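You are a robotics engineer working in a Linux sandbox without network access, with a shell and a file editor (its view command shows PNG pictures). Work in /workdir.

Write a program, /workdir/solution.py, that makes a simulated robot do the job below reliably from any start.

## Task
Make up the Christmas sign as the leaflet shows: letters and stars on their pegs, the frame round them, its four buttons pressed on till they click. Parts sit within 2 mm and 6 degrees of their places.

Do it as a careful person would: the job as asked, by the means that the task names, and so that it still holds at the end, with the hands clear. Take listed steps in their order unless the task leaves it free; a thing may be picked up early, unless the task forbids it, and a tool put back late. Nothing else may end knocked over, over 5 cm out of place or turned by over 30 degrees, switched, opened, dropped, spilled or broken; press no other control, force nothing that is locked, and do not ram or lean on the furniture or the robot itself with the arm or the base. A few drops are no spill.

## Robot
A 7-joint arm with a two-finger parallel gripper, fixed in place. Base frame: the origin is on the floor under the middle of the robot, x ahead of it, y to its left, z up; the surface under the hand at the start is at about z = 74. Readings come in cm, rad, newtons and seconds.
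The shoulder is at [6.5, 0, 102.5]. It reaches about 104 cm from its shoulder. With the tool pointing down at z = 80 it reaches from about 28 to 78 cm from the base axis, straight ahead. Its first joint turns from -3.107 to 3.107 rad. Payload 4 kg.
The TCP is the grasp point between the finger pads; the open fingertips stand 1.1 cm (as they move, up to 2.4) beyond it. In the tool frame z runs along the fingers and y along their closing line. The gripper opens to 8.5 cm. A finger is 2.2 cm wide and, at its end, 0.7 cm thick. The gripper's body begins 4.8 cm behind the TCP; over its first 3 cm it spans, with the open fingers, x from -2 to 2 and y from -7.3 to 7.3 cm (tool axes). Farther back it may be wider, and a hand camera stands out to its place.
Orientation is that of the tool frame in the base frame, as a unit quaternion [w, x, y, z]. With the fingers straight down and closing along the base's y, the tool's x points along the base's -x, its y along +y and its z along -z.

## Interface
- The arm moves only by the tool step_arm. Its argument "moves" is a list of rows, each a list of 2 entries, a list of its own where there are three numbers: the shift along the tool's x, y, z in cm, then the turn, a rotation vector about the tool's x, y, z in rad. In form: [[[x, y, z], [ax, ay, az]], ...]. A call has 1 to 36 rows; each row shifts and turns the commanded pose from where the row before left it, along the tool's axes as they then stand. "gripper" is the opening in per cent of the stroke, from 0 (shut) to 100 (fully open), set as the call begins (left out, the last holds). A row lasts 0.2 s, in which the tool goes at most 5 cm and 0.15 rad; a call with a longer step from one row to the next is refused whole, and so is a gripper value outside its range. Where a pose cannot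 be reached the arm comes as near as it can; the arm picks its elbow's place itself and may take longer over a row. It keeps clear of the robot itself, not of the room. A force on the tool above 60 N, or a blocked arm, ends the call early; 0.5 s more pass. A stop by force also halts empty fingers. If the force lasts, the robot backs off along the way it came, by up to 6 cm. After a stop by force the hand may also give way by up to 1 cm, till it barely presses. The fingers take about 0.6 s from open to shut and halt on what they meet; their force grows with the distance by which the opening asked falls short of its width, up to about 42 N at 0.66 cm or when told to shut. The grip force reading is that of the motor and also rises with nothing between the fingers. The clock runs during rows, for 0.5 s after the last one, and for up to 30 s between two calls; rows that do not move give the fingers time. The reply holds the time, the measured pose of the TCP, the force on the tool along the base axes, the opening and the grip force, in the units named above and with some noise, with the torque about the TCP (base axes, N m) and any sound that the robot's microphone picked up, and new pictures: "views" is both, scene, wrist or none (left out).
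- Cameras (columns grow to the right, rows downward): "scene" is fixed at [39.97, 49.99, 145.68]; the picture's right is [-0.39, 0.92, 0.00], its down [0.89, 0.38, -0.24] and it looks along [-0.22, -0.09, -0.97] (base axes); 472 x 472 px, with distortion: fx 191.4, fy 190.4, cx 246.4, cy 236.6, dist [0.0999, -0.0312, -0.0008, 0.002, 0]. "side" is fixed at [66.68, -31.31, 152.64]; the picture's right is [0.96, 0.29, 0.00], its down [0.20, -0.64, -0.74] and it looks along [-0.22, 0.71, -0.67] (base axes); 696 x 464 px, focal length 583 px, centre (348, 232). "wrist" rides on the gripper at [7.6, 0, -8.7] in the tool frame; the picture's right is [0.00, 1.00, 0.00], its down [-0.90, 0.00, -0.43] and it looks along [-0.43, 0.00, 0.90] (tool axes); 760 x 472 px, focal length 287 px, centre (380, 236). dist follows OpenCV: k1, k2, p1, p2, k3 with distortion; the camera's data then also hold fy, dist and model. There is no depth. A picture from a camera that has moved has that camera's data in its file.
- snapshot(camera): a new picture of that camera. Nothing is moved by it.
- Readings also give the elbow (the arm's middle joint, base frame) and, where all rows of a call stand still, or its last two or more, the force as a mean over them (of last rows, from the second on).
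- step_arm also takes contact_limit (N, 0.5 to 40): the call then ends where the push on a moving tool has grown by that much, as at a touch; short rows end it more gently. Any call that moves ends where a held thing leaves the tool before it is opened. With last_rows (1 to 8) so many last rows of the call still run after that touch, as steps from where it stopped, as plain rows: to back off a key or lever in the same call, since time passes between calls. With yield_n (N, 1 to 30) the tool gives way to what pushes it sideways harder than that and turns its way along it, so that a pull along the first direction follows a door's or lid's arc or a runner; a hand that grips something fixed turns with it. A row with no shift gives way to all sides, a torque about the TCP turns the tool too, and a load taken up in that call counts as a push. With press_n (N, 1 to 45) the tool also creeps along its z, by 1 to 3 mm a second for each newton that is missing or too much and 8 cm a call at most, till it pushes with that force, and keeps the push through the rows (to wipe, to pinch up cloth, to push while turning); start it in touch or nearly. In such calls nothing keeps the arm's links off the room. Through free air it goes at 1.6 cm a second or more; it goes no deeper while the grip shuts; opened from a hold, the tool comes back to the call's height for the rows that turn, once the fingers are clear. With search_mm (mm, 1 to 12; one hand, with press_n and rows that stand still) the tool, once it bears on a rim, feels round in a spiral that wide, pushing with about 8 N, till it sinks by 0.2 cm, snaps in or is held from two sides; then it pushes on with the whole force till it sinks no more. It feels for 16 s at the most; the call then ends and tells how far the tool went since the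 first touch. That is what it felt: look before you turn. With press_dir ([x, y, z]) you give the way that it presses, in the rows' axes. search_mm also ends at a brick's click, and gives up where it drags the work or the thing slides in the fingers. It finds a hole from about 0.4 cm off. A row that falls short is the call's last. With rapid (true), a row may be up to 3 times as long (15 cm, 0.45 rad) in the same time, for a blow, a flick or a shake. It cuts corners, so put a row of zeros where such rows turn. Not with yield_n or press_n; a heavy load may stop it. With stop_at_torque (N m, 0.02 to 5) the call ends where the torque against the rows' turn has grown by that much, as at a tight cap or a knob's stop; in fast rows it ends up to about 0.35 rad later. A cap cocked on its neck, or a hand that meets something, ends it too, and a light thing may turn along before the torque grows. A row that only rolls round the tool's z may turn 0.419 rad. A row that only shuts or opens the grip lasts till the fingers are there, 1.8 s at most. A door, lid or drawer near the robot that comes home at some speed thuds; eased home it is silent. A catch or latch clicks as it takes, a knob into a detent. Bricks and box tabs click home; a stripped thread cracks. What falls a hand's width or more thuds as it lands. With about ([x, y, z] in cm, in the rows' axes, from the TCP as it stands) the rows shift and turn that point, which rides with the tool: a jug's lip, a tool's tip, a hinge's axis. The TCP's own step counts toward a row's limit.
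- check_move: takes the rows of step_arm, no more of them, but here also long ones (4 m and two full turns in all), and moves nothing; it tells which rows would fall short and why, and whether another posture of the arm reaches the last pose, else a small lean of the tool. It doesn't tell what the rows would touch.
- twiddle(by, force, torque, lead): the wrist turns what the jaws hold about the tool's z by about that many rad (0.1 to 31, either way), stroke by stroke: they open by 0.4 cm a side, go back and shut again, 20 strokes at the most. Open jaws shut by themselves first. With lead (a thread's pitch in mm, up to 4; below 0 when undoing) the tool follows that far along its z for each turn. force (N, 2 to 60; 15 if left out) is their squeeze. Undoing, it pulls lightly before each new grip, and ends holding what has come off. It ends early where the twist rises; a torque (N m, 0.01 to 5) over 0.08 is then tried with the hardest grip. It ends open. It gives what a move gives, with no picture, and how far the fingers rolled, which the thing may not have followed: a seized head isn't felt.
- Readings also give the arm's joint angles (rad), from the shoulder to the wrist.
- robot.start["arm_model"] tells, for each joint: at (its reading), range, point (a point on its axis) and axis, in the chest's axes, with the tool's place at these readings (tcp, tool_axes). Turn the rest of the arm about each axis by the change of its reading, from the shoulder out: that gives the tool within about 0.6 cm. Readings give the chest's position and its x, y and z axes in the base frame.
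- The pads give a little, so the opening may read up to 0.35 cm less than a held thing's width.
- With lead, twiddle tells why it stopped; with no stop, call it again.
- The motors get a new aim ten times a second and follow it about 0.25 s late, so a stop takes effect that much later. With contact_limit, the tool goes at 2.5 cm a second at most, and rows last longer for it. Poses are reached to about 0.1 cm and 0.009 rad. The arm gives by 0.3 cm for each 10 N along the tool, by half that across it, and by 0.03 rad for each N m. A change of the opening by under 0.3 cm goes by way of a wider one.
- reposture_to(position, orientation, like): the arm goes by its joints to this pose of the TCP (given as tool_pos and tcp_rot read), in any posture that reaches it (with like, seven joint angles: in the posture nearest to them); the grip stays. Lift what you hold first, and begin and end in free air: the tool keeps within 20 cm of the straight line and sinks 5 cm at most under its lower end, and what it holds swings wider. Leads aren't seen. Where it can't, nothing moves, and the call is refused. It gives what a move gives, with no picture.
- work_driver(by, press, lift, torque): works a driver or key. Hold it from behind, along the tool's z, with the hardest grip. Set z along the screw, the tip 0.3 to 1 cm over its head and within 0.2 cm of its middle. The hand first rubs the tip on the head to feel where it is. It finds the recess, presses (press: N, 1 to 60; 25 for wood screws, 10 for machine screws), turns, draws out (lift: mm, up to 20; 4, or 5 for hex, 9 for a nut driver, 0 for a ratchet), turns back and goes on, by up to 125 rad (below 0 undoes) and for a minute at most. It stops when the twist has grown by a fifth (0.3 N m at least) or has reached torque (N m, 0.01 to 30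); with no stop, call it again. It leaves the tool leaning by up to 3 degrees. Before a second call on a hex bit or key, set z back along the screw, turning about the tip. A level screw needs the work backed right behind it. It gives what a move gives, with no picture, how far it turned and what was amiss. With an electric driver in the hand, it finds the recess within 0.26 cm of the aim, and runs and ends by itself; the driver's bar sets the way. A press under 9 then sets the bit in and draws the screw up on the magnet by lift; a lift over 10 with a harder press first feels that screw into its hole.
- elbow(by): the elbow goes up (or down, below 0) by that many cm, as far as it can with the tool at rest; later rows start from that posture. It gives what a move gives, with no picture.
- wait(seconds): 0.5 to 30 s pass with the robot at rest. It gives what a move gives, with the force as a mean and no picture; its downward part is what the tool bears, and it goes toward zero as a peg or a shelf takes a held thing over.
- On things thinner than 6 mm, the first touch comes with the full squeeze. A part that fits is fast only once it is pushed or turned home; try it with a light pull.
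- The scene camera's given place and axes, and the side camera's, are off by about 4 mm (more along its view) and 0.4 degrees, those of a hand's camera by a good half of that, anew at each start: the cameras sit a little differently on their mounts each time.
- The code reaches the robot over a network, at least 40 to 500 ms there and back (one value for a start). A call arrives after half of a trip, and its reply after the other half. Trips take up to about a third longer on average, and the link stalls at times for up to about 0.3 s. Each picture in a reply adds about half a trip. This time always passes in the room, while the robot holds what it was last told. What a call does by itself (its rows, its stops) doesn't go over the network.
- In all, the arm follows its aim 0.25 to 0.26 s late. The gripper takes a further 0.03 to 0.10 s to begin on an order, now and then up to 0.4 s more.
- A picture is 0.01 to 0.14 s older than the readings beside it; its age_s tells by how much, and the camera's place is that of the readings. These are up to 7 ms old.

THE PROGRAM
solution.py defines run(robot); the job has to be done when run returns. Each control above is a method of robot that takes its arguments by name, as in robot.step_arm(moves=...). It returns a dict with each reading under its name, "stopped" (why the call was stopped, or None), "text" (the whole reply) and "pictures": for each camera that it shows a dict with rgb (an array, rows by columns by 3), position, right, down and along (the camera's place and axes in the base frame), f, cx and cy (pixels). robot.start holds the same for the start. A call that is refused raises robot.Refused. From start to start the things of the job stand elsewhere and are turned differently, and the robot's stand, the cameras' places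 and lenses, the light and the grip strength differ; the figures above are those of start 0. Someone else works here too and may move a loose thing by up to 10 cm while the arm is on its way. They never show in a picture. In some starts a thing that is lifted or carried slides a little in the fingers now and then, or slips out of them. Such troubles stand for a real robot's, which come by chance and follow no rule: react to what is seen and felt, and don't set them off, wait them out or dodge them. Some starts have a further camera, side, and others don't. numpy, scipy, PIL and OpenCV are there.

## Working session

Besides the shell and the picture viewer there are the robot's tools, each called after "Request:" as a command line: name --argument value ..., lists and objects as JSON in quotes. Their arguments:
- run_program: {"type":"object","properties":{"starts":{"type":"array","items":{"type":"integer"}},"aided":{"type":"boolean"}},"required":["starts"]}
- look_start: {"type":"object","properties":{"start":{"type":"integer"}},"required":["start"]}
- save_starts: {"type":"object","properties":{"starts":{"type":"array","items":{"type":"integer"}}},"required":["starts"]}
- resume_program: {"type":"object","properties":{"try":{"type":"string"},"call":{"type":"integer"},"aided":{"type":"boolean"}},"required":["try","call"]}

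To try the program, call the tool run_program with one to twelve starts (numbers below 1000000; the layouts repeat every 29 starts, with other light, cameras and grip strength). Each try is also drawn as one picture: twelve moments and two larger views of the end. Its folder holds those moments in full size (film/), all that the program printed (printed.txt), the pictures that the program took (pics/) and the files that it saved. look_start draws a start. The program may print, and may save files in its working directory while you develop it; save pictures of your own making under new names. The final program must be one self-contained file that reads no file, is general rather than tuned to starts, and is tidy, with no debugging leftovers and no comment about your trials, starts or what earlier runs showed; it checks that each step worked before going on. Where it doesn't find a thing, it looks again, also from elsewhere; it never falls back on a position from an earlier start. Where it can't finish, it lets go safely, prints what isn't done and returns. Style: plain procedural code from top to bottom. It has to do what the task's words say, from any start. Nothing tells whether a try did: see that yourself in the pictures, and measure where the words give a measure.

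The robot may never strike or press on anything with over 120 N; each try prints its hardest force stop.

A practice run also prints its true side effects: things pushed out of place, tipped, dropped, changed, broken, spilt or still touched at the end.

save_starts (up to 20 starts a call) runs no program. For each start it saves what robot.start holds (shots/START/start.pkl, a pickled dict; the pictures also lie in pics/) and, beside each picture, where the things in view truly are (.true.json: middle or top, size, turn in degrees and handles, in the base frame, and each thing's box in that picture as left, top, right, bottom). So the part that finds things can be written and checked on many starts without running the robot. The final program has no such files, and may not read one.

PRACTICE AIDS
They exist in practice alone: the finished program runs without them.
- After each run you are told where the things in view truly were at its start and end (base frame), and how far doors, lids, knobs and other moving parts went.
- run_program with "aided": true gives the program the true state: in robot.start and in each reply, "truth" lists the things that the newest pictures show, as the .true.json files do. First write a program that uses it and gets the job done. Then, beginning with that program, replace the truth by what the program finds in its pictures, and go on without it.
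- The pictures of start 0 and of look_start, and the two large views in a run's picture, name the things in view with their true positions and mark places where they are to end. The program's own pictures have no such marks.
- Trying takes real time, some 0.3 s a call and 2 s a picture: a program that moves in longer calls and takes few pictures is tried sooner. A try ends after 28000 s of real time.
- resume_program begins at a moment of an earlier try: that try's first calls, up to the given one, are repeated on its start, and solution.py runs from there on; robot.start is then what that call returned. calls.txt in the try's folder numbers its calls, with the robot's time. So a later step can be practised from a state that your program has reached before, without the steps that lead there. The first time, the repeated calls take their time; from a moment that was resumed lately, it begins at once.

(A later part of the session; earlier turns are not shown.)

```bash
cd /workdir && cat src/30_see.py; cat dev/btntail.py; cat dev/show.py
```

```text
# ---------------------------------------------------------------- measuring in a picture

def ramp(values, low, high):
    return np.clip((values - low) / (high - low), 0, 1).astype(np.float32)


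def colour_maps(rgb):
    """For each colour of the kit, a picture that is about 1 on it and 0 elsewhere.

    White is brightness. Yellow leaves out the stars' dark sides, whose foot is lost in shadow.
    """
    r, g, b = cv2.split(cv2.GaussianBlur(rgb, (0, 0), 0.5))
    value = (r + g + b) / 3
    redness, yellowness, warmth = (r - g) / (r + g + 20), (g - b) / (g + b + 20), (r - b) / (r + b + 20)
    yellow = ramp(yellowness, 0.12, 0.22) * ramp(redness, -0.03, 0.02)
    return {
        "red": ramp(redness, 0.16, 0.36),
        "green": ramp((g - np.maximum(r, b)) / (2 * g + 20), 0.01, 0.10) * ramp(-redness, 0.03, 0.10),
        "yellow": yellow * ramp(g / (cv2.dilate(g * (yellow > 0.8), np.ones((9, 9))) + 1), 0.62, 0.88),
        "brown": (ramp(warmth, 0.04, 0.17) * ramp(-redness, -0.32, -0.22) * ramp(-yellowness, -0.26, -0.19)
                  * ramp(-value / np.percentile(value, 85), -0.9, -0.7)),
        "white": np.log(value + 10) / 0.2,
        "warmth": warmth,
        "plain": ramp(-np.abs(warmth) - np.abs(redness), -0.28, -0.2),
    }


def make_view(picture, tool, mount, opening):
    rgb = picture["rgb"].astype(np.float32)
    view = SimpleNamespace(rgb=rgb, maps=colour_maps(rgb), tool=tool, camera=tool @ mount, focal=picture["f"],
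                           centre=np.array([picture["cx"], picture["cy"]]) - 0.5)
    view.in_picture = np.zeros(rgb.shape[:2], np.uint8)
    view.in_picture[3:-3, 3:-3] = 1
    cover(view, view.in_picture, carry(tool, list(product((-3.0, 2.8), (-3.2, 3.2), (-5.8, -8.0)))))
    view.clear = view.in_picture.copy()
    gap, tip = opening / 2, finger_tip(opening)
    pad = [(x, gap + y, tip - back) for x in (-1.13, 1.13) for y, back in ((0, 0.05), (0.8, 0.05), (0, 4), (1.3, 4))]
    links = [(x, y, z) for x in (-1.5, 1.6) for y, z in
             ((gap, tip - 3.8), (gap + 2.9, tip - 5.2), (gap / 4 + 0.3, -7.0), (min(7.3, gap + 4.6), -8.0))]
    for piece, side in product((pad, links), (1, -1)):
        cover(view, view.clear, carry(tool, np.array(piece) * (1, side, 1)))
    return view


def masked(view, mask):
    """The same view with only what the mask leaves of it."""
    return SimpleNamespace(**{**vars(view), "clear": mask})


def project(view, points):
    local = (np.asarray(points) - view.camera[:3, 3]) @ view.camera[:3, :3]
    return view.centre + view.focal * local[..., :2] / np.maximum(local[..., 2:], 0.5)


def pick(image, pixels):
    """The picture's values at these pixels; zero beyond its border."""
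    flat = pixels.reshape(-1, 2).astype(np.float32)
    rows = np.concatenate([flat, np.zeros((1024 - len(flat) % 1024, 2), np.float32)]).reshape(-1, 1024, 2)
    values = cv2.remap(image, rows, None, cv2.INTER_LINEAR)
    return values.reshape(-1, *image.shape[2:])[:len(flat)].reshape(pixels.shape[:-1] + image.shape[2:])


def cover(view, mask, points):
    """Strikes out of the mask what a convex body with these points hides."""
    hull = cv2.convexHull(np.clip(project(view, points), -5000, 5000).round().astype(np.int32))
    cv2.fillConvexPoly(mask, hull, 0)
    cv2.polylines(mask, [hull], True, 0, 5)


def seen_edges(shape, colour, eye):
    """The edges by which a part shows from a point of its frame: points, tangents, normals, hole rims."""
    if shape.profile is not None:
        rays = shape.profile - eye
        sight = unit(rays.mean(axis=0))
        across = unit(np.cross(sight, (0.3, 0.7, 0.1)))
        flat = rays @ np.array([across, np.cross(sight, across)]).T / (rays @ sight)[:, None]
        corners = shape.profile[cv2.convexHull(flat.astype(np.float32), returnPoints=False)[:, 0]]
        closed = np.r_[corners, corners[:1]]
        way = np.r_[0, np.cumsum(np.linalg.norm(np.cross(np.diff(closed, axis=0), sight), axis=1))]
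        points = np.array([np.interp(np.linspace(0, way[-1], 40, endpoint=False), way, c) for c in closed.T]).T
        tangents = unit(np.roll(points, -1, axis=0) - np.roll(points, 1, axis=0))
        normals = unit(np.cross(tangents, sight))
        normals *= np.sign((normals * (points - points.mean(axis=0))).sum(axis=1))[:, None]
        return points, tangents, normals, np.zeros(len(points), bool)
    low, high = faces_at(shape, shape.edge[:, 0])
    side_shows = ((eye[:2] - shape.edge) * shape.normal[:, :2]).sum(axis=1) > 0
    by_top = shape.rim | (colour in ("white", "yellow"))
    points = np.c_[shape.edge, np.where(side_shows & ~by_top, low, high)]
    beside = points + 0.15 * shape.normal
    levels = np.linspace(0.05, shape.height - 0.05, 5)[:, None, None]
    rays = eye + (beside - eye) * (levels - eye[2]) / (beside[:, 2:] - eye[2])
    slant = np.linalg.norm(eye[:2] - shape.edge, axis=1) / abs(eye[2])
    keep = np.where(shape.rim, slant * (high - low) > 0.3, by_top | (solid_distance(shape, rays).min(axis=0) > 0))
    return points[keep], np.cross(UP, shape.normal[keep]), shape.normal[keep], shape.rim[keep]


def find_edges(view, pose, edges, colour, reach):
    """Looks across each model edge for the real one: where the colour ends, within reach pixels."""
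    points, tangents, normals = edges[:3]
    rims = edges[3] if len(edges) > 3 else np.zeros(len(points), bool)
    pixels = project(view, carry(pose, points))
    along = unit(project(view, carry(pose, points + 0.01 * tangents)) - pixels)
    across = along[:, ::-1] * (1, -1)
    outward = project(view, carry(pose, points + 0.01 * normals)) - pixels
    across *= np.where((across * outward).sum(axis=1) < 0, -1, 1)[:, None]
    offsets = np.arange(-reach - 2.5, reach + 2.6, 0.5)
    lines = pixels[:, None] + across[:, None] * offsets[:, None]
    lines = lines + along[:, None] * np.array([-0.8, 0.0, 0.8])[:, None, None, None]
    level = np.where(rims[:, None], pick(view.maps["white"], lines).mean(axis=0) / 2,
                     pick(view.maps[colour], lines).mean(axis=0))
    fall = -gaussian_filter1d(level, 2.0, axis=1, order=1) * 5
    sharp = np.linalg.norm(gaussian_filter1d(pick(view.rgb, lines).mean(axis=0), 1.3, axis=1, order=1), axis=2)
    rating = np.minimum(fall, 0.6) * (1 + 0.15 * np.minimum(fall, 2)) * (1 - 0.25 * (offsets / reach) ** 2)
    best = np.where(np.abs(offsets) <= reach, rating, -np.inf).argmax(axis=1)
    peak = np.where(np.abs(offsets - offsets[best, None]) <= 1.0, sharp, 0).argmax(axis=1)
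    index = np.arange(len(points))
    before, middle, after = (sharp[index, peak + k] for k in (-1, 0, 1))
    curvature = np.minimum(before - 2 * middle + after, -1e-6)
    offset = offsets[peak] + 0.5 * np.clip((before - after) / (2 * curvature), -1, 1)
    visible = pick(view.clear, pixels) > 0
    found = visible & (fall[index, best] > 0.12)
    return SimpleNamespace(points=points, normals=normals, pixels=pixels + across * offset[:, None], across=across,
                           visible=visible, found=found, good=found & (np.abs(offset) < 1.0))


def edge_gaps(view, pose, edges):
    """How many pixels the model's edges lie outside those that were found."""
    gaps = project(view, carry(pose, edges.points[edges.found])) - edges.pixels[edges.found]
    return (gaps * edges.across[edges.found]).sum(axis=1)


def tamed(gaps, scale):
    return np.sign(gaps) * np.sqrt(np.log1p((gaps / scale) ** 2))


def fit_edges(views, pose, edges_from, colour, freedom, reaches, pivot=None):
    """Moves a model onto its edges in the pictures. freedom is how far it may shift along and turn about
    the axes of pivot (or its own). Gives the pose and the edges that were found in each picture."""
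    pivot = pose if pivot is None else pivot
    start, guess = inverse(pivot) @ pose, np.zeros(7)

    def moved(x):
        return pivot @ pose_of(x[:3] * freedom[:3], x[3:6] * freedom[3:]) @ start

    def misfit(x, sightings, reach):
        gaps = np.concatenate([edge_gaps(view, moved(x), edges) for view, edges in zip(views, sightings)])
        return np.r_[tamed(gaps - 0.03 * x[6], reach / 3), x]

    for reach in (*reaches, None):
        pose = moved(guess)
        sightings = [find_edges(view, pose, edges_from(carry(inverse(pose), view.camera[:3, 3])), colour, reach or 2)
                     for view in views]
        if reach is None or sum(edges.found.sum() for edges in sightings) < 8:
            return pose, sightings
        guess = least_squares(misfit, guess, args=(sightings, reach), method="lm", xtol=1e-4, ftol=1e-4, max_nfev=120).x


def fit_part(views, part, pose, freedom, reaches=(5, 3, 2), pivot=None):
    """The part's pose near a first guess, how well it matches there (0 to 1) and the share of it in sight."""
    pose, sightings = fit_edges(views, pose, lambda eye: seen_edges(part.shape, part.colour, eye), part.colour,
                                freedom, reaches, pivot)
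    matches = [match_in(view, part, pose, edges) for view, edges in zip(views, sightings) if edges.visible.sum() >= 12]
    if not matches:
        return pose, 0.0, 0.0
    return pose, np.mean(matches), np.concatenate([edges.visible for edges in sightings]).mean()


def match_in(view, part, pose, edges):
    """The share of the part's edges that a picture bears out; a side that is missing or a wrong colour spoil it."""
    sides = np.round(np.arctan2(edges.normals[:, 1], edges.normals[:, 0]) / (np.pi / 2)).astype(int) % 4
    worst = min((edges.good[edges.visible & (sides == k)].mean() for k in range(4)
                 if (edges.visible & (sides == k)).sum() > 4), default=0.0)
    return min(edges.good[edges.visible].mean(), worst + 0.35, face_colour(view, part, pose) + 0.2)


def face_colour(view, part, pose):
    """The share of the part's upper face that has its colour in the picture."""
    pixels = project(view, carry(pose, part.shape.face))
    pixels = pixels[pick(view.clear, pixels) > 0]
    if len(pixels) < 3:
        return 0.0
    level = pick(view.maps[part.colour], pixels)
    if part.colour != "white":
        return (level > 0.35).mean()
    plane = np.c_[pixels, np.ones(len(pixels))]
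    unshaded = level - plane @ np.linalg.lstsq(plane, level, rcond=None)[0]
    even = max((np.abs(rest - np.median(rest)) < 0.5 for rest in (level, unshaded)), key=np.sum)
    bright = level > np.percentile(view.maps["white"][::8, ::8], 70) - 2.0
    return (even & bright & (pick(view.maps["plain"], pixels) > 0.5)).mean()


def best_guesses(view, edges, colour, poses, width, count):
    """Of many poses, those at which the colour changes most across the model's edges."""
    points, normals = edges[0], edges[2]
    keep = np.linspace(0, len(points) - 1, min(len(points), 70)).astype(int)
    pair = np.stack([points[keep] - width * normals[keep], points[keep] + width * normals[keep]])
    ratings = []
    for batch in np.array_split(poses, len(poses) // 3000 + 1):
        pixels = project(view, np.einsum("hij,spj->shpi", batch[:, :3, :3], pair) + batch[None, :, None, :3, 3])
        inner, outer = pick(view.maps[colour], pixels)
        ratings.append((np.clip(inner - outer, -1, 1) * pick(view.clear, pixels).min(axis=0)).mean(axis=1))
    return poses[np.argsort(-np.concatenate(ratings))[:count]]


def from_above(view, image, centre, half, level, cell):
    """The picture laid flat on a level plane round a centre, where it's clear of the hand, and the cells' places."""
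    steps = np.arange(-half, half, cell)
    places = np.stack([*np.meshgrid(centre[0] + steps, centre[1] + steps), np.full((len(steps),) * 2, level)], axis=-1)
    pixels = project(view, places)
    return pick(image, pixels), pick(view.clear, pixels).astype(np.float32), places


def local_contrast(level, clear, width):
    mean = cv2.GaussianBlur(level * clear, (0, 0), width) / (cv2.GaussianBlur(clear, (0, 0), width) + 1e-3)
    return np.tanh(2 * (level - mean))


def match_turned(image, places, cell, pattern, radius, yaws, least, count):
    """Slides a pattern over the flat picture at each yaw; gives the best peaks as poses."""
    steps = cell * np.arange(-int(radius / cell), int(radius / cell) + 1)
    grid = np.stack([*np.meshgrid(steps, steps), np.zeros((len(steps),) * 2)], axis=-1)
    best, best_yaw = np.full(image.shape, -1.0), np.zeros(image.shape)
    for yaw in yaws:
        weights = pattern(carry(flat_pose(0, 0, 0, -yaw), grid))
        weights = np.where(weights > 0, weights / weights[weights > 0].sum(), -weights / weights[weights < 0].sum())
        rating = cv2.filter2D(image, -1, weights.astype(np.float32), borderType=cv2.BORDER_CONSTANT)
        best_yaw[rating > best] = yaw
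        best = np.maximum(best, rating)
    peaks = np.argwhere((best == maximum_filter(best, int(2.0 / cell))) & (best > least))
    peaks = sorted(map(tuple, peaks), key=lambda peak: -best[peak])[:count]
    return [flat_pose(*places[peak], best_yaw[peak]) for peak in peaks]



_pick_up = pick_up
def pick_up(job, plan):
    _pick_up(job, plan)
    key = sum(p.filled for p in job.places)
    if plan.part.kind == "button" and key != DEV.get('spoilt_at'):
        DEV['spoilt_at'] = key
        off = (0.2, -0.17, 0.45, -0.28)[(key + int(abs(job.robot.start['tool_pos'][0]) * 100)) % 4]
        way = job.tool[:3, :3].T @ heading(tool_angles(job.tool)[0])
        job.held.in_hand = shifted(job.held.in_hand, off * way)
        print('SPOILT', DEV['n'], off)
from lib import *
d=sys.argv[1]; L=load(d); D=pickle.load(open(f'/workdir/runs/{d}/dev.pkl','rb')); ims=[]; ids=[int(a) for a in sys.argv[2].split(',')]
mount=D['job']['mount']
crop=[int(a) for a in sys.argv[3].split(',')] if len(sys.argv)>3 else [0,760,0,472]
sc=float(sys.argv[4]) if len(sys.argv)>4 else 0.66
ids=[next(k for k in range(i,len(L)) if "wrist" in L[k]) for i in ids]
for i in ids:
    v=view_of(L[i],mount); im=cv2.resize(v.rgb.astype(np.uint8),None,fx=sc,fy=sc,interpolation=cv2.INTER_CUBIC if sc>1 else cv2.INTER_AREA)
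    for n,kind,pose,_ in D.get('fits',[]):
        if n==i:
            e=seen_edges((SHAPES[kind] if isinstance(kind,str) else kind),'red',carry(inverse(pose),v.camera[:3,3]))[0]
            for u in (project(v,carry(pose,e))+0.5)*sc: cv2.circle(im,(int(u[0]),int(u[1])),0,(0,255,255),-1)
    ims.append(im[int(crop[2]*sc):int(crop[3]*sc),int(crop[0]*sc):int(crop[1]*sc)])
sheet(ims,max(1,min(len(ims),1540//ims[0].shape[1])),labels=ids)
```

```bash
cd /workdir && grep -n "button" runs/021_start71/dbg.txt | head -30; grep -n -A12 "^red button t" runs/021_start71/dbg.txt | sed -n 1,70p | cut -c1-170
```

```text
197:red button t 501.2 cost 1.1 0.0 grip [0.2 0.6 3. ] [ 1.18 -0.3   0.  ] [ 0.5  1.2 -0.4  0.7  0.4  1.3  0.1]
215:red button t 540.8 cost 1.3 0.0 grip [0.  0.6 3. ] [ 1.57 -0.3   0.  ] [ 0.8  1.2 -0.1  0.5 -0.2  1.3 -1.9]
226:red button t 592.8 cost 1.2 0.0 grip [0.4 0.4 3. ] [ 0.79 -0.3   0.  ] [ 2.2  0.8  1.   1.9 -0.6  0.6 -0.6]
237:red button t 653.5 cost 1.2 0.0 grip [0.6 0.2 3. ] [ 0.39 -0.3   0.  ] [ 1.3  0.9  1.1  1.8 -0.6  0.6 -0.6]
247:red button t 714.2 cost 1.2 0.0 grip [0.6 0.2 3. ] [ 0.39 -0.3   0.  ] [-0.6  0.8 -0.9  1.8  0.4  0.6  0.8]
258:red button t 775.8 cost 1.2 0.0 grip [0.6 0.2 3. ] [ 0.39 -0.3   0.  ] [-0.6  0.8 -0.8  1.8  0.3  0.6  0.9]
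271:red button t 840.5 cost 1.2 0.0 grip [0.6 0.  3. ] [ 0.  -0.3  0. ] [-0.6  0.8 -0.8  1.8  0.3  0.6  0.9]
282:red button t 902.8 cost 1.2 0.0 grip [0.6 0.  3. ] [ 0.  -0.3  0. ] [-0.7  0.9 -0.9  1.8  0.5  0.6  0.7]
293:red button t 963.9 cost 1.2 0.0 grip [0.6 0.2 3. ] [ 0.39 -0.3   0.  ] [-0.6  0.8 -0.8  1.8  0.3  0.6  0.9]
304:red button t 1025.7 cost 1.2 0.0 grip [0.6 0.2 3. ] [ 0.39 -0.3   0.  ] [-0.7  0.9 -0.9  1.8  0.4  0.6  0.8]
315:red button t 1087.1 cost 1.2 0.0 grip [0.6 0.2 3. ] [ 0.39 -0.3   0.  ] [-0.7  0.9 -0.9  1.8  0.4  0.6  0.8]
326:red button t 1148.8 cost 1.2 0.0 grip [0.6 0.  3. ] [ 0.  -0.3  0. ] [-0.6  0.8 -0.9  1.8  0.4  0.6  0.8]
336:red button t 1207.0 cost 1.2 0.0 grip [0.6 0.  3. ] [ 0.  -0.3  0. ] [ 1.3  0.8  1.   1.8 -0.6  0.6 -0.6]
346:red button t 1265.8 cost 1.2 0.0 grip [0.6 0.  3. ] [ 0.  -0.3  0. ] [-0.7  0.9 -1.   1.8  0.6  0.6  0.7]
358:red button t 1329.3 cost 1.2 0.0 grip [0.6 0.  3. ] [ 0.  -0.3  0. ] [-0.7  0.9 -1.   1.8  0.5  0.6  0.7]
369:red button t 1391.0 cost 1.2 0.0 grip [0.6 0.2 3. ] [ 0.39 -0.3   0.  ] [-0.6  0.8 -0.9  1.8  0.4  0.6  0.8]
380:red button t 1452.5 cost 1.2 0.0 grip [0.6 0.  3. ] [ 0.  -0.3  0. ] [-0.7  0.9 -1.   1.8  0.7  0.6  0.6]
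391:red button t 1513.5 cost 1.2 0.0 grip [0.6 0.  3. ] [ 0.  -0.3  0. ] [-0.6  0.8 -0.9  1.8  0.4  0.6  0.8]
401:red button t 1571.6 cost 1.2 0.0 grip [0.6 0.  3. ] [ 0.  -0.3  0. ] [ 1.2  0.8  0.9  1.8 -0.4  0.6 -0.7]
411:red button t 1629.5 cost 1.2 0.0 grip [0.6 0.2 3. ] [ 0.39 -0.3   0.  ] [-0.6  0.8 -0.9  1.8  0.4  0.6  0.8]
422:red button t 1691.2 cost 1.2 0.0 grip [0.6 0.2 3. ] [ 0.39 -0.3   0.  ] [-0.7  0.9 -0.9  1.8  0.5  0.6  0.7]
430:The red button could not be mounted.
431:Not done: red button, red button, red button
197:red button t 501.2 cost 1.1 0.0 grip [0.2 0.6 3. ] [ 1.18 -0.3   0.  ] [ 0.5  1.2 -0.4  0.7  0.4  1.3  0.1]
198-   pregrasp 193 1.0 [0.048 0.107]
199-   settle 0.131 -0.05
200-   settle 0.079 -0.04
201-   grip 1.61 1.6 43.8 [0.2 0.  0.2] [0.109 0.004]
202-SPOILT 198 -0.17
203-   in hand 200 0.7 [ 0.05  0.09 -0.  ] [-0.     0.    -0.012] | free 0.69 [0.08 0.14 0.04] [-0. -0. -0.]
204-   sunk [-0.01 -0.01 -0.08]
205-   board fit 36 36 marks 3 3
206-   board off [ 0.122 -0.097  0.008] [-0.0001  0.0001  0.0024]
207-   settle 0.066 -0.13
208-   settle 0.074 -0.03
209-   settle 0.058 -0.02
--
215:red button t 540.8 cost 1.3 0.0 grip [0.  0.6 3. ] [ 1.57 -0.3   0.  ] [ 0.8  1.2 -0.1  0.5 -0.2  1.3 -1.9]
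216-   pregrasp 209 1.0 [0.027 0.017]
217-   settle 0.074 -0.03
218-   grip 1.58 1.6 43.7 [0.2 0.2 0.2] [0.079 0.008]
219-SPOILT 213 0.45
220-   in hand 214 0.2 [ 0.01 -0.42  0.02] [ 0.    -0.     0.003] | free 0.17 [ 0.01 -0.39  0.06] [ 0.    -0.     0.003]
221-   sunk [0.01 0.01 0.34]
222-   put down 214 0.0 [29.  50.  76.9] [ 1.21 -0.3   0.  ]
223-   elbow [0.637, 0.616, -0.168, 1.859, -0.595, 0.586, 1.679] (np.float64(0.10288681339082033), np.float64(0.006746048854735429))
224-   way 220 3 0 0.93
225-   found 221 False [28.87 49.46 73.96] 0.0 1.0
226:red button t 592.8 cost 1.2 0.0 grip [0.4 0.4 3. ] [ 0.79 -0.3   0.  ] [ 2.2  0.8  1.   1.9 -0.6  0.6 -0.6]
227-   elbow [1.857, 0.637, 0.49, 1.887, 0.269, 0.503, -1.379] (np.float64(0.12695766684798906), np.float64(0.006284017656130113))
228-   pregrasp 223 0.95 [0.066 0.011]
229-   settle 0.089 0.07
230-   grip 1.6 1.6 44.0 [0.1 0.3 0.2] [0.034 0.007]
231-   in hand 229 0.2 [ 0.03 -0.    0.  ] [-0.    -0.     0.002] | free 0.2 [0.04 0.01 0.02] [-0.    -0.     0.002]
232-   sunk [ 0.01  0.02 -0.01]
233-   put down 229 0.1 [60.9 15.8 76.9] [ 0.54 -0.3   0.  ]
234-   elbow [-0.113, 0.628, -0.033, 1.801, -0.675, 0.649, 1.723] (np.float64(0.17084070245943056), np.float64(0.007215697854542434))
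235-   way 236 3 0 0.8
236-   found 237 False [60.6  15.6  73.96] 0.0 1.0
237:red button t 653.5 cost 1.2 0.0 grip [0.6 0.2 3. ] [ 0.39 -0.3   0.  ] [ 1.3  0.9  1.1  1.8 -0.6  0.6 -0.6]
238-   elbow [0.918, 0.656, 0.408, 1.81, 0.325, 0.552, -1.415] (np.float64(0.1464312566912129), np.float64(0.0039139989055067236))
239-   pregrasp 239 1.0 [0.052 0.096]
240-   settle 0.058 -0.04
241-   grip 1.55 1.6 44.0 [-0.1  0.1 -0.1] [0.137 0.002]
242-   in hand 245 0.2 [-0.03 -0.03  0.01] [-0.     0.     0.004] | free 0.2 [-0.02 -0.03  0.01] [-0. -0. -0.]
243-   sunk [0.01 0.02 0.03]
244-   put down 245 0.1 [61.2 15.6 76.9] [ 0.14 -0.3   0.  ]
245-   way 251 3 0 0.8
246-   found 252 False [60.54 15.57 73.96] 0.0 1.0
247:red button t 714.2 cost 1.2 0.0 grip [0.6 0.2 3. ] [ 0.39 -0.3   0.  ] [-0.6  0.8 -0.9  1.8  0.4  0.6  0.8]
248-   elbow [-0.353, 0.677, -0.387, 1.784, -0.33, 0.562, 1.435] (np.float64(0.22035617570907137), np.float64(0.005262087183358679))
249-   pregrasp 254 1.0 [0.014 0.079]
250-   settle 0.066 -0.11
251-   grip 1.58 1.6 44.5 [ 0.1 -0.   0.2] [0.119 0.009]
252-   in hand 260 0.2 [ 0.01 -0.01 -0.  ] [-0.    -0.     0.001] | free 0.2 [ 0.03 -0.01  0.01] [-0.    -0.     0.001]
253-   sunk [ 0.01  0.02 -0.  ]
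254-   put down 260 0.1 [61.1 15.6 77. ] [ 0.14 -0.3   0.  ]
255-   elbow [0.929, 0.649, 0.426, 1.817, 0.295, 0.548, -1.381] (np.float64(0.19772326509855132), np.float64(0.008537997107860268))
256-   way 267 3 0 0.81
257-   found 268 False [60.51 15.5  73.96] 0.0 1.0
258:red button t 775.8 cost 1.2 0.0 grip [0.6 0.2 3. ] [ 0.39 -0.3   0.  ] [-0.6  0.8 -0.8  1.8  0.3  0.6  0.9]
259-   elbow [-0.243, 0.644, -0.223, 1.789, -0.499, 0.604, 1.576] (np.float64(0.19256618464790662), np.float64(0.009331080308819859))
260-   pregrasp 270 1.0 [0.016 0.017]
261-   settle 0.104 -0.11
262-   settle 0.137 0.02
263-   settle 0.053 -0.04
264-   grip 1.53 1.6 43.8 [-0.1 -0.2  0.2] [0.083 0.009]
265-   in hand 278 0.2 [ 0.04  0.01 -0.  ] [ 0.    -0.     0.015] | free 0.2 [ 0.03  0.01 -0.01] [ 0.    -0.     0.015]
266-   sunk [ 0.    0.01 -0.03]
267-   put down 278 0.1 [61.  15.6 77. ] [ 0.14 -0.3   0.  ]
268-   elbow [0.951, 0.653, 0.459, 1.822, 0.26, 0.541, -1.349] (np.float64(0.2317342360345164), np.float64(0.005635164251398576))
269-   way 285 3 0 0.81
270-   found 286 False [60.51 15.58 73.96] 0.0 1.0
```

```bash
cd /workdir && cat src/45_plan.py src/50_move.py
```

```text
# ---------------------------------------------------------------- choosing grips

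TILTS = (0.0, 0.12, 0.24, -0.15, 0.36, -0.3, 0.48, 0.6, 0.7, 0.8, 0.9)
STEEP = 0.57                    # cosine of the most that the tool leans when it lays a part down
HOVER = 0.9                     # a part is measured this high over its pegs


def holds_of(part, tilt):
    """The ways to hold a part: the middle between the pads, the side of the camera, the width and a cost."""
    kind, quarter = part.kind, np.pi / 2
    if kind == "button":
        yaws = np.arange(0, 2 * np.pi, quarter if part.shape.turns else quarter / 4)
        return [(0.0, 0.0, yaw, 2.0 if part.shape is LUMP else 1.6, 0.0) for yaw in yaws]
    if part.shape.righting is not None:
        return [(x, 0.0, yaw, THICK, 0.1 * abs(x)) for x in (0.0, 2.5, -2.5, 5.0, -5.0) for yaw in (0.0, np.pi)]
    if kind == "H":
        return ([(0.0, y, yaw, 4.2, 0.15 * abs(y)) for y in (0.0, 1.4, -1.4) for yaw in (quarter, -quarter)]
                + [(x, 0.0, yaw, 5.0, 0.25) for x in (1.45, -1.45) for yaw in (0.0, np.pi)])
    if kind == "O":
        return [(0.0, 0.0, k * quarter, 4.2 if k % 2 else 5.0, 0.0) for k in range(4)]
    if kind == "star":
        # An upright pad lies between two points; a tilted one would ride up on them, so it takes one point.
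        offset, side, width = (0.31, quarter, 4.18) if abs(tilt) < 0.2 else (0.74, 0.0, 4.55)
        return [(*(offset * heading(point)[:2]), point + side + turn, width, 0.0)
                for point in quarter + np.arange(5) * 2 * np.pi / 5 for turn in (0.0, np.pi)]
    # A strip is held so that the camera has one of its holes in sight.
    offsets = (3.7, 4.4, 5.1, 5.8, 6.5, 8.0) if kind == "long strip" else (0.0, 0.8, 1.6, 2.8, 4.2)
    return [(x * np.cos(yaw), 0.0, yaw, 1.8, 0.05 * x) for x in offsets for yaw in (0.0, np.pi)]


def grip_pose(part, hold, tilt):
    """The tool in the part's frame, with what the pads touch centred on the hold."""
    x, y, yaw, width, _ = hold
    if part.shape.righting is None:
        tip_gap = 0.35 if part.kind == "button" else 0.25
    else:
        tip_gap = 0.25 if part.kind == "button" else 1.05
    pad = np.array(list(product(np.linspace(-1.1, 1.1, 23), [0.0], finger_tip(width) - np.linspace(0, 2, 21))))
    pad = carry(tool_pose((0, 0, 0), 0.0, tilt), pad)
    height = tip_gap - pad[:, 2].min()
    touching = pad[pad[:, 2] + height < max(THICK - 0.1, tip_gap + 0.7), 0]
    return tool_pose((x, y, height) - (touching.min() + touching.max()) / 2 * heading(yaw), yaw, tilt)


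def things_about(job, but=None):
    """The shape and pose of everything of the kit that lies about."""
    things = [(SHAPES["board"], job.board)] + [(p.shape, job.board @ p.pose) for p in job.places if p.filled]
    return things + [(part.shape, part.pose) for part in job.loose if part is not but]


def clearance(job, points, floor=0.0, but=None):
    """How far the points stay from the pegs and from the kit's things that stand above a floor."""
    least, middle = 9.0, points.mean(axis=0)
    spread = np.linalg.norm(points[:, :2] - middle[:2], axis=1).max() + 3.0
    for shape, pose in things_about(job, but):
        near = np.linalg.norm((pose[:3, 3] - middle)[:2]) < shape.radius + spread
        if near and pose[2, 3] + shape.height > floor + 0.1:
            least = min(least, solid_distance(shape, carry(inverse(pose), points)).min())
    offsets = carry(inverse(job.board), points)[:, None] - job.peg_tops
    return min(least, np.maximum(np.linalg.norm(offsets[..., :2], axis=2) - 0.27, offsets[..., 2]).min())


def crowding(job, tool, opening, floor, but=None):
    """A cost for the nearness of the hand to other things: 0 with room to spare, over 3 where it would touch."""
    fingers, body = carry(tool, finger_points(opening)), carry(tool, body_points(opening))
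    room = clearance(job, fingers, floor, but)
    cost = 12 * max(0.3 - min(room, fingers[:, 2].min() - job.table + 0.15), 0) + 0.8 * max(0.7 - room, 0)
    cost += 5 * max(1.0 - min(clearance(job, body), body[:, 2].min() - job.table), 0)
    if job.leaflet is not None:
        cost += 3 * max(2.0 - leaflet_distance(job, np.r_[fingers, body]).min(), 0)
    return cost + clutter_under(job, np.r_[fingers[::3], body[body[:, 2] < job.table + 4.5]])


def clutter_under(job, points):
    """A cost for the unknown things that stand under these points."""
    near = job.clutter[np.linalg.norm((job.clutter - points.mean(axis=0))[:, :2], axis=1) < 16]
    return min(0.3 * (np.linalg.norm(near[:, None, :2] - points[:, :2], axis=2) < 0.45).any(axis=1).sum(), 3.0)


def entry_height(place):
    """How far above its seat a part meets its pegs."""
    return BOARD_SIZE[2] + pegs_of(place)[1] - place.pose[2, 3] - faces_at(place.shape, np.array(99.0))[0]


def within_reach(tool, rise):
    return reachable(tool) and reachable(shifted(tool, rise * UP))


def seated_tool(job, place, turn, in_hand):
    """The tool's pose that seats a part at its place, or None. A strip leans a little where it's too far else."""
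    seat = job.board @ place.pose @ flat_pose(0, 0, 0, turn)
    for lean in (0.0, 0.03, -0.03, 0.06, -0.06, 0.09, -0.09, 0.12, -0.12) if place.shape.radius > 5 else (0.0,):
        middle = pose_of((0, 0, np.mean(place.shape.tab[1:])))
        tool = shifted(seat, 0.9 * abs(lean) * UP) @ middle @ pose_of(turn=(lean, 0, 0)) @ inverse(in_hand @ middle)
        if within_reach(tool, entry_height(place) + HOVER):
            return tool, abs(lean)
    return None, 0.0


def best_seating(job, place, in_hand, width):
    """The cost and the turn of the best way round to set a part on its place with this grip."""
    options = [(np.inf, 0.0)]
    turns = place.shape.turns or 16
    for turn in np.arange(turns) * 2 * np.pi / turns:
        tool, lean = seated_tool(job, place, turn, in_hand)
        if tool is not None:
            sight = outline_distance(SHAPES["board"], carry(inverse(job.board) @ tool, (5.0, 0.0, 0.0)))
            cost = 8 * lean + strain(tool) + 0.2 * max(sight + 2, 0)
            if cost < min(options)[0]:
                options.append((cost + crowding(job, tool, width + 0.5, (job.board @ place.pose)[2, 3]), turn))
    return min(options)


def plan_grip(job, part, place):
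    """The best grip that takes this part from where it lies to the place (or just up, with no place), or None."""
    best = None
    choices = [(hold, tilt) for tilt in TILTS for hold in holds_of(part, tilt)]
    for hold, tilt in sorted(choices, key=lambda choice: choice[0][4] + 2 * abs(choice[1])):
        cost = hold[4] + 2 * abs(tilt) + 10 * max(0.8 - part.rating, 0)
        if best is not None and cost > best.cost:
            break
        grip = grip_pose(part, hold, tilt)
        tool = part.pose @ grip
        if not within_reach(tool, 3.5):
            continue
        tightness, opening = min((extra + crowding(job, tool, hold[3] + play, 0.0, part), hold[3] + play)
                                 for play, extra in ((0.7, 0.0), (0.35, 0.7)))
        cost += strain(tool) + tightness
        cost += 2.5 * sum(abs(tool[:3, 1] @ failed[:3, 1]) > 0.95 and apart(tool, failed)[0] < 1.2
                          for failed in job.failed_grips)
        if part.shape.righting is not None:
            set_up = part.shape.righting @ grip
            cost += 2 if set_up[2, 2] < -STEEP and tool_angles(set_up)[1] > -0.56 else 5
        elif place is not None and (best is None or cost < best.cost):
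            cost += best_seating(job, place, inverse(grip), hold[3])[0]
        if cost < (np.inf if best is None else best.cost):
            best = SimpleNamespace(cost=cost, part=part, grip=grip, width=hold[3], opening=opening, tightness=tightness)
    return best


def plan_drag(job, part):
    """The shift that takes a hemmed-in part into the open, and the pose of the shut fingers on its top."""
    outline, floor = carry(part.pose, part.shape.hull[::2]), part.pose[2, 3]

    def hindrance(way):
        room = [min(clearance(job, outline + share * way, floor, part), 2.5) for share in (0.3, 0.6, 1.0)]
        return clutter_under(job, outline + way) - sum(room)

    way = min((3.0 * heading(angle) for angle in np.arange(16) * np.pi / 8), key=hindrance)
    spots = [(x, y, part.shape.height) for x, y in product((0.0, -1.4, 1.4), (0.0, -0.3, 0.3, -0.6, 0.6))
             if outline_distance(part.shape, np.array([x, y])) < 0.05]
    options = []
    for spot, yaw, tilt in product(spots, np.arange(4) * np.pi / 2, (0.0, 0.2, 0.4, 0.6)):
        tool = tool_pose((0, 0, 0), yaw_of(part.pose) + yaw, tilt)
        tool = shifted(tool, carry(part.pose, spot) - carry(tool, (-1.1 * (tilt > 0), 0, finger_tip(0.0))))
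        if within_reach(tool, 2.5) and reachable(shifted(tool, way)):
            cost = 0.5 * np.linalg.norm(spot[:2]) + 2 * tilt + strain(tool) + crowding(job, tool, 0.0, 0.0, part)
            options.append((cost, len(options), tool))
    return (way, min(options)[2]) if options else None


def parts_for(job, place):
    return [part for part in job.loose if (part.kind, part.colour) == (place.kind, place.colour)]


def plan_for(job, place, just_up=False):
    """The best grip on any part for this place, a near one by choice; one that lies on the board has to go first."""
    parts = [part for part in parts_for(job, place) if over_board(job, part.pose)] or parts_for(job, place)
    plans = [plan_grip(job, part, None if just_up else place) for part in parts]
    return min((plan for plan in plans if plan is not None), default=None,
               key=lambda plan: plan.cost + 0.04 * apart(plan.part.pose, job.board @ place.pose)[0])


def pair_cost(job, first, second):
    """What it costs to fill two places in this order; the first part is in the fingers' way for the second."""
    plans = [plan_for(job, first)]
    first.filled = True
    plans.append(plan_for(job, second))
    first.filled = False
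    return sum(30.0 if plan is None else plan.cost for plan in plans)


# ---------------------------------------------------------------- moving the arm

class Trouble(Exception):
    """A step didn't work out as planned."""


def note_reply(job, reply):
    w, x, y, z = reply["tcp_rot"]
    job.reply = reply
    job.tool = pose_of(reply["tool_pos"], Rotation.from_quat([x, y, z, w]).as_rotvec())
    job.opening = reply["opening"]
    job.force = np.array(reply.get("mean force", reply["contact_force"]))
    job.sounds += str(reply.get("heard") or "")
    if reply.get("heard"): print('   heard', DEV['n'], reply["heard"])  #DBG


def line_to(start, goal, step):
    """Evenly spaced poses on the straight way to the goal."""
    turn = turn_of(inverse(start) @ goal)
    shift = goal[:3, 3] - start[:3, 3]
    count = int(np.ceil(max(np.linalg.norm(shift) / step, np.linalg.norm(turn) / 0.13, 1e-6)))
    return [shifted(start @ pose_of(turn=turn * k / count), shift * k / count) for k in range(1, count + 1)]


def send(job, poses, rest=0, opening=None, picture=False, **options):
    """Takes the tool through the poses and lets it rest for some rows. Tells whether it got there."""
    poses = list(poses)
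    poses += [poses[-1] if poses else job.aim] * rest
    if opening is not None:
        options["gripper"] = float(np.clip(100 * opening / STROKE, 0, 100))
    while poses:
        batch, poses = poses[:36], poses[36:]
        steps = [inverse(a) @ b for a, b in zip([job.aim] + batch, batch)]
        rows = [[step[:3, 3].round(5).tolist(), turn_of(step).round(6).tolist()] for step in steps]
        views = "wrist" if picture and not poses else "none"
        note_reply(job, job.robot.step_arm(moves=rows, views=views, **options))
        options.pop("gripper", None)
        stopped = bool(job.reply["stopped"]) or "out of reach" in job.reply["text"]
        if stopped: print('   stop', DEV['n'], str(job.reply["stopped"])[:90], "out of reach" in job.reply["text"], np.round(job.reply["contact_force"], 1))  #DBG
        follow_aim(job, batch)
        if job.held is not None and job.opening < 0.4:
            job.lost_at, job.held = carry(job.tool, job.held.in_hand[:3, 3]), None
            raise Trouble("the part slipped out of the fingers")
        if stopped:
            return False
    return True


def follow_aim(job, poses):
    """Keeps track of the commanded pose, which the rows start from and the readings don't tell."""
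    stopped = job.reply["stopped"] or ""
    if "on the row's line" in stopped:
        way = [pose for a, b in zip([job.aim] + poses, poses) for pose in line_to(a, b, 0.03)]
        job.aim = min(way, key=lambda pose: np.linalg.norm((pose - job.tool)[:3, 3]))
    else:
        job.aim = job.tool.copy() if stopped else poses[-1]
    distance, angle = apart(job.aim, job.tool)
    if np.linalg.norm(job.force) < 2.5 and np.linalg.norm(job.reply["torque"]) < 0.15:
        if angle > 0.016 or distance > 0.5: print('   resync', DEV['n'], round(distance, 2), round(angle, 3))  #DBG
        if angle > 0.016:
            job.aim = job.tool.copy()
        elif distance > 0.25:
            job.aim = shifted(job.aim, (job.tool - job.aim)[:3, 3] * (1 - 0.25 / distance))


def take_view(job):
    """The newest hand camera picture with what is needed to measure in it."""
    if "wrist" not in job.reply.get("pictures", {}):
        note_reply(job, job.robot.snapshot(camera="wrist"))
    return make_view(job.reply["pictures"]["wrist"], job.tool, job.mount, job.opening)


def polar_of(pose):
    radius = np.linalg.norm((pose[:3, 3] - SHOULDER)[:2])
    return np.array([azimuth_of(pose[:3, 3]), radius, pose[2, 3], spin_of(pose), *tool_angles(pose)[1:]])


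def pose_from_polar(polar):
    """The pose for these polar figures, drawn in towards the robot where it would be out of reach."""
    azimuth, radius, height, spin, tilt, roll = polar
    position = SHOULDER * (1, 1, 0) + radius * heading(azimuth) + height * UP
    pose = tool_pose(position, azimuth + spin, tilt, roll)
    for _ in range(4):
        excess = np.linalg.norm(wrist_of(pose) - SHOULDER) - REACH
        pose = shifted(pose, -max(excess, 0) * heading(azimuth))
    return pose


def in_reach(pose):
    return pose_from_polar(polar_of(pose))


def polar_path(corners, step):
    """Poses along an arc round the robot from one set of polar figures to the next."""
    poses = []
    for a, b in zip(corners, corners[1:]):
        change = b - a
        length = np.linalg.norm([change[0] * max(a[1], b[1]), change[1], change[2]])
        turn = np.linalg.norm([change[0] + change[3], change[4], change[5]])
        count = int(np.ceil(max(length / step, turn / (0.03 * step), 1e-6)))
        poses += [pose_from_polar(a + change * k / count) for k in range(1, count + 1)]
    return poses


def in_short_steps(start, poses):
    return [pose for a, b in zip([start] + poses, poses) for pose in line_to(a, b, 4.8)]


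def look_pose(spot, height, spin=0.0, tilt=0.3):
    """The tool pose that puts the camera at this height straight over a spot of the table."""
    pose = tool_pose((0, 0, 0), azimuth_of(spot) + spin, tilt)
    polar = polar_of(shifted(pose, np.array([spot[0], spot[1], TABLE + height]) - carry(pose, CAMERA_PLACE)))
    polar[1] = max(polar[1], 28.0)
    return pose_from_polar(polar)


def take_posture(job, goal):
    """Brings the arm by its joints to these angles in short legs, leaving out any that the robot refuses."""
    now = np.array(job.reply["joint angles"])
    for joints in np.linspace(now, goal, int(np.abs(now - goal).max() / 0.8) + 2)[1:]:
        pose = tool_at(joints)
        x, y, z, w = Rotation.from_matrix(pose[:3, :3]).as_quat()
        with suppress(job.robot.Refused):
            note_reply(job, job.robot.reposture_to(position=pose[:3, 3].tolist(), orientation=[w, x, y, z],
                                                   like=joints.tolist()))
        print('   leg', DEV['n'], joints.round(2), np.abs(job.reply["joint angles"] - joints).max().round(1), job.tool[:3, 3].round(1))  #DBG
    job.aim = job.tool.copy()


def unwind(job):
    """Lifts the hand over everything on the table and takes an easy posture there, by way of an upright upper arm."""
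    rise(job, max(job.table + 34 - job.aim[2, 3], 0), step=4.0)
    azimuth, joints = np.clip(azimuth_of(job.tool[:3, 3]), *FREE_SECTOR), job.reply["joint angles"]
    take_posture(job, [min(joints[0], joints[2] + FREE_SECTOR[1]), 0.0, joints[2], 1.8, *joints[4:]])
    take_posture(job, [azimuth, 0.3, 0.0, 1.45, 0.0, 1.1, 0.0])


def has_flipped(job):
    joints = job.reply["joint angles"]
    return joints[5] < 0 or abs(joints[0] - posture_for(job.tool)[0]) > 1.4


def hand_points(job):
    """Points on the hand and on what it holds, in the tool's frame."""
    points = np.r_[finger_points(job.opening)[::3], body_points(job.opening)]
    return points if job.held is None else np.r_[points, carry(job.held.in_hand, job.held.shape.hull[::6])]


def room_on(job, path):
    """How far the hand stays from the leaflet and from the robot's column along a path."""
    points = np.concatenate([carry(pose, hand_points(job)) for pose in path])
    room = np.linalg.norm(points[points[:, 2] < 100, :2], axis=1).min(initial=99.0) - 12.0
    return room if job.leaflet is None else min(room, leaflet_distance(job, points).min())


def droop_of(shape):
    """How far a part's end may sink when it swings in the fingers."""
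    return 0.14 * shape.radius if shape.radius > 5 else 0.0


def way_round(job, start, end, detour, spun, most_tilt):
    """Up to a height that clears the table's things, round the robot, and down to the end.

    spun is how much of its spin the hand has made when it sets out and when it arrives.
    """
    corners = start + (end - start) * np.array([[0.0], [0.15], [0.85], [1.0]])
    corners[1:3, 3] = start[3] + (end[3] - start[3]) * np.array(spun)
    corners[1:3, 4] = np.minimum(corners[1:3, 4], most_tilt)
    lowest = min((hand_points(job) @ pose_from_polar(corner)[2, :3]).min() for corner in corners)
    height, step = (CLEAR_HEIGHT, 4.0) if job.held is None else (CLEAR_HEIGHT + droop_of(job.held.shape), 2.2)
    corners[:, 2] = np.maximum(corners[:, 2], job.table + height - lowest)
    corners[1:3, 1:3] += detour
    return polar_path([start, *corners, end], step)


def way_to(job, goal):
    """A way to the goal that leaves room round the hand and keeps the joints from flipping."""
    distance, angle = apart(job.aim, goal)
    if distance < 4.0 and angle < 0.15 and np.linalg.norm((goal - job.aim)[:2, 3]) < 0.8:
        return line_to(job.aim, goal, 1.5)
    room = min(2.5, room_on(job, [job.aim, goal]) - 0.2)
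    risk = max(flip_risk(job.aim), flip_risk(goal)) + 0.1
    swings = [((0.15, 0.85), 1.0), ((1.0, 1.0), 1.0), ((0.0, 0.0), 1.0), ((0.0, 1.0), 0.3), ((0.0, 1.0), 0.0)]
    options = []
    for detour, swing in product([(0, 0), (-6, 0), (6, 0), (-12, 4), (-12, 14)], swings):
        path = way_round(job, polar_of(job.aim), polar_of(goal), detour, *swing)
        cost = 5 * max(room - room_on(job, path), 0) + max(max(map(flip_risk, path)) - risk, 0)
        options.append((cost, len(options), path))
        if cost == 0:
            break
    if len(options) > 1: print('   way', DEV['n'], min(options)[1], round(min(options)[0], 2), round(options[0][0], 2))  #DBG
    return min(options)[2]


def raise_elbow(job):
    if abs(job.reply["joint angles"][2]) > 0.6:
        note_reply(job, job.robot.elbow(by=20))
        print('   elbow', job.reply["joint angles"], apart(job.aim, job.tool))  #DBG


def head_for(job, goal, opening):
    """Takes the tool through free air to the goal, unwinding the arm if need be. Tells whether it got there."""
    for attempt in range(3):
        if attempt:
            print('   unwind', DEV['n'], arrived, job.reply["joint angles"], polar_of(job.tool).round(2))  #DBG
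            unwind(job)
        raise_elbow(job)
        arrived = send(job, in_short_steps(job.aim, way_to(job, goal)), rest=3, opening=opening, picture=True)
        if arrived and (attempt or job.held is not None or not has_flipped(job)):
            return True
    return False


def look_from(job, pose):
    """A picture from this pose, or from as near to it as the arm gets."""
    head_for(job, pose, STROKE if job.held is None else None)
    return take_view(job)


def travel(job, goal, opening=None):
    if not head_for(job, goal, opening):
        raise Trouble("the arm can't get there")


def go_straight(job, goal, step, **options):
    return send(job, line_to(job.aim, goal, step), **options)


def rise(job, height, way=UP, step=1.0, **options):
    """Lifts the tool along a straight way, as far as it reaches."""
    return go_straight(job, in_reach(shifted(job.aim, height * way)), step, **options)


def lower(job, depth, step, limit):
    """Lowers the tool till it's that much deeper or pushes with the limit."""
    return go_straight(job, shifted(job.aim, -depth * UP), step, rest=1, contact_limit=limit)


def step_to(job, goal, point, step=1.0, **options):
    """Turns the tool as the goal stands and puts a point of its frame where the goal has it, allowing for
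    what the arm is off by now. Gives what the point is off by afterwards."""
    go_straight(job, shifted(goal, carry(job.aim, point) - carry(job.tool, point)), step, rest=2, **options)
    return carry(job.tool, point) - carry(goal, point)


def settle_at(job, goal, point, tolerance=0.07):
    """Steps to the goal through free air till the point is there."""
    for _ in range(4):
        gap = step_to(job, goal, point, contact_limit=8)
        print('   settle', np.abs(gap[:2]).max().round(3), gap[2].round(2))  #DBG
        if job.reply["stopped"]:
            raise Trouble("the hand met something")
        if np.linalg.norm(gap * (1, 1, 0.6)) < tolerance:
            return
```

```bash
cd /workdir/dev && PYTHONPATH=.:$PYTHONPATH python3 show.py 021_start71 214,229,245,200 0,760,0,472 1.0; cat lib.py | head -60
```

```text
import glob, pickle, time, sys
DEV={'n':0}
for _f in sorted(glob.glob('/workdir/src/*.py')): exec(compile(open(_f).read(),_f,'exec'))
np.set_printoptions(precision=3,suppress=True,linewidth=200)
def load(d):
    L=pickle.load(open(f'/workdir/runs/{d}/log.pkl','rb'))
    return L
def tool_of(r):
    w,x,y,z=r['tcp_rot']; return pose_of(r['tool_pos'],Rotation.from_quat([x,y,z,w]).as_rotvec())
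def rgb(r): return cv2.imdecode(r['wrist']['png'],1)
def view_of(r,mount=None):
    p=dict(r['wrist']); p['rgb']=rgb(r)
    return make_view(p,tool_of(r),nominal_mount() if mount is None else mount,r['opening'])
def sheet(ims,cols,path='/tmp/a.png',scale=1.0,labels=None):
    ims=[cv2.resize(np.ascontiguousarray(i[...,::-1]),None,fx=scale,fy=scale,interpolation=cv2.INTER_AREA if scale<1 else cv2.INTER_CUBIC) for i in ims]
    if labels is not None:
        for i,l in zip(ims,labels): cv2.putText(i,str(l),(4,20),0,0.7,(0,255,255),2)
    while len(ims)%cols: ims.append(ims[0]*0)
    cv2.imwrite(path,np.vstack([np.hstack(ims[i:i+cols]) for i in range(0,len(ims),cols)]))
```

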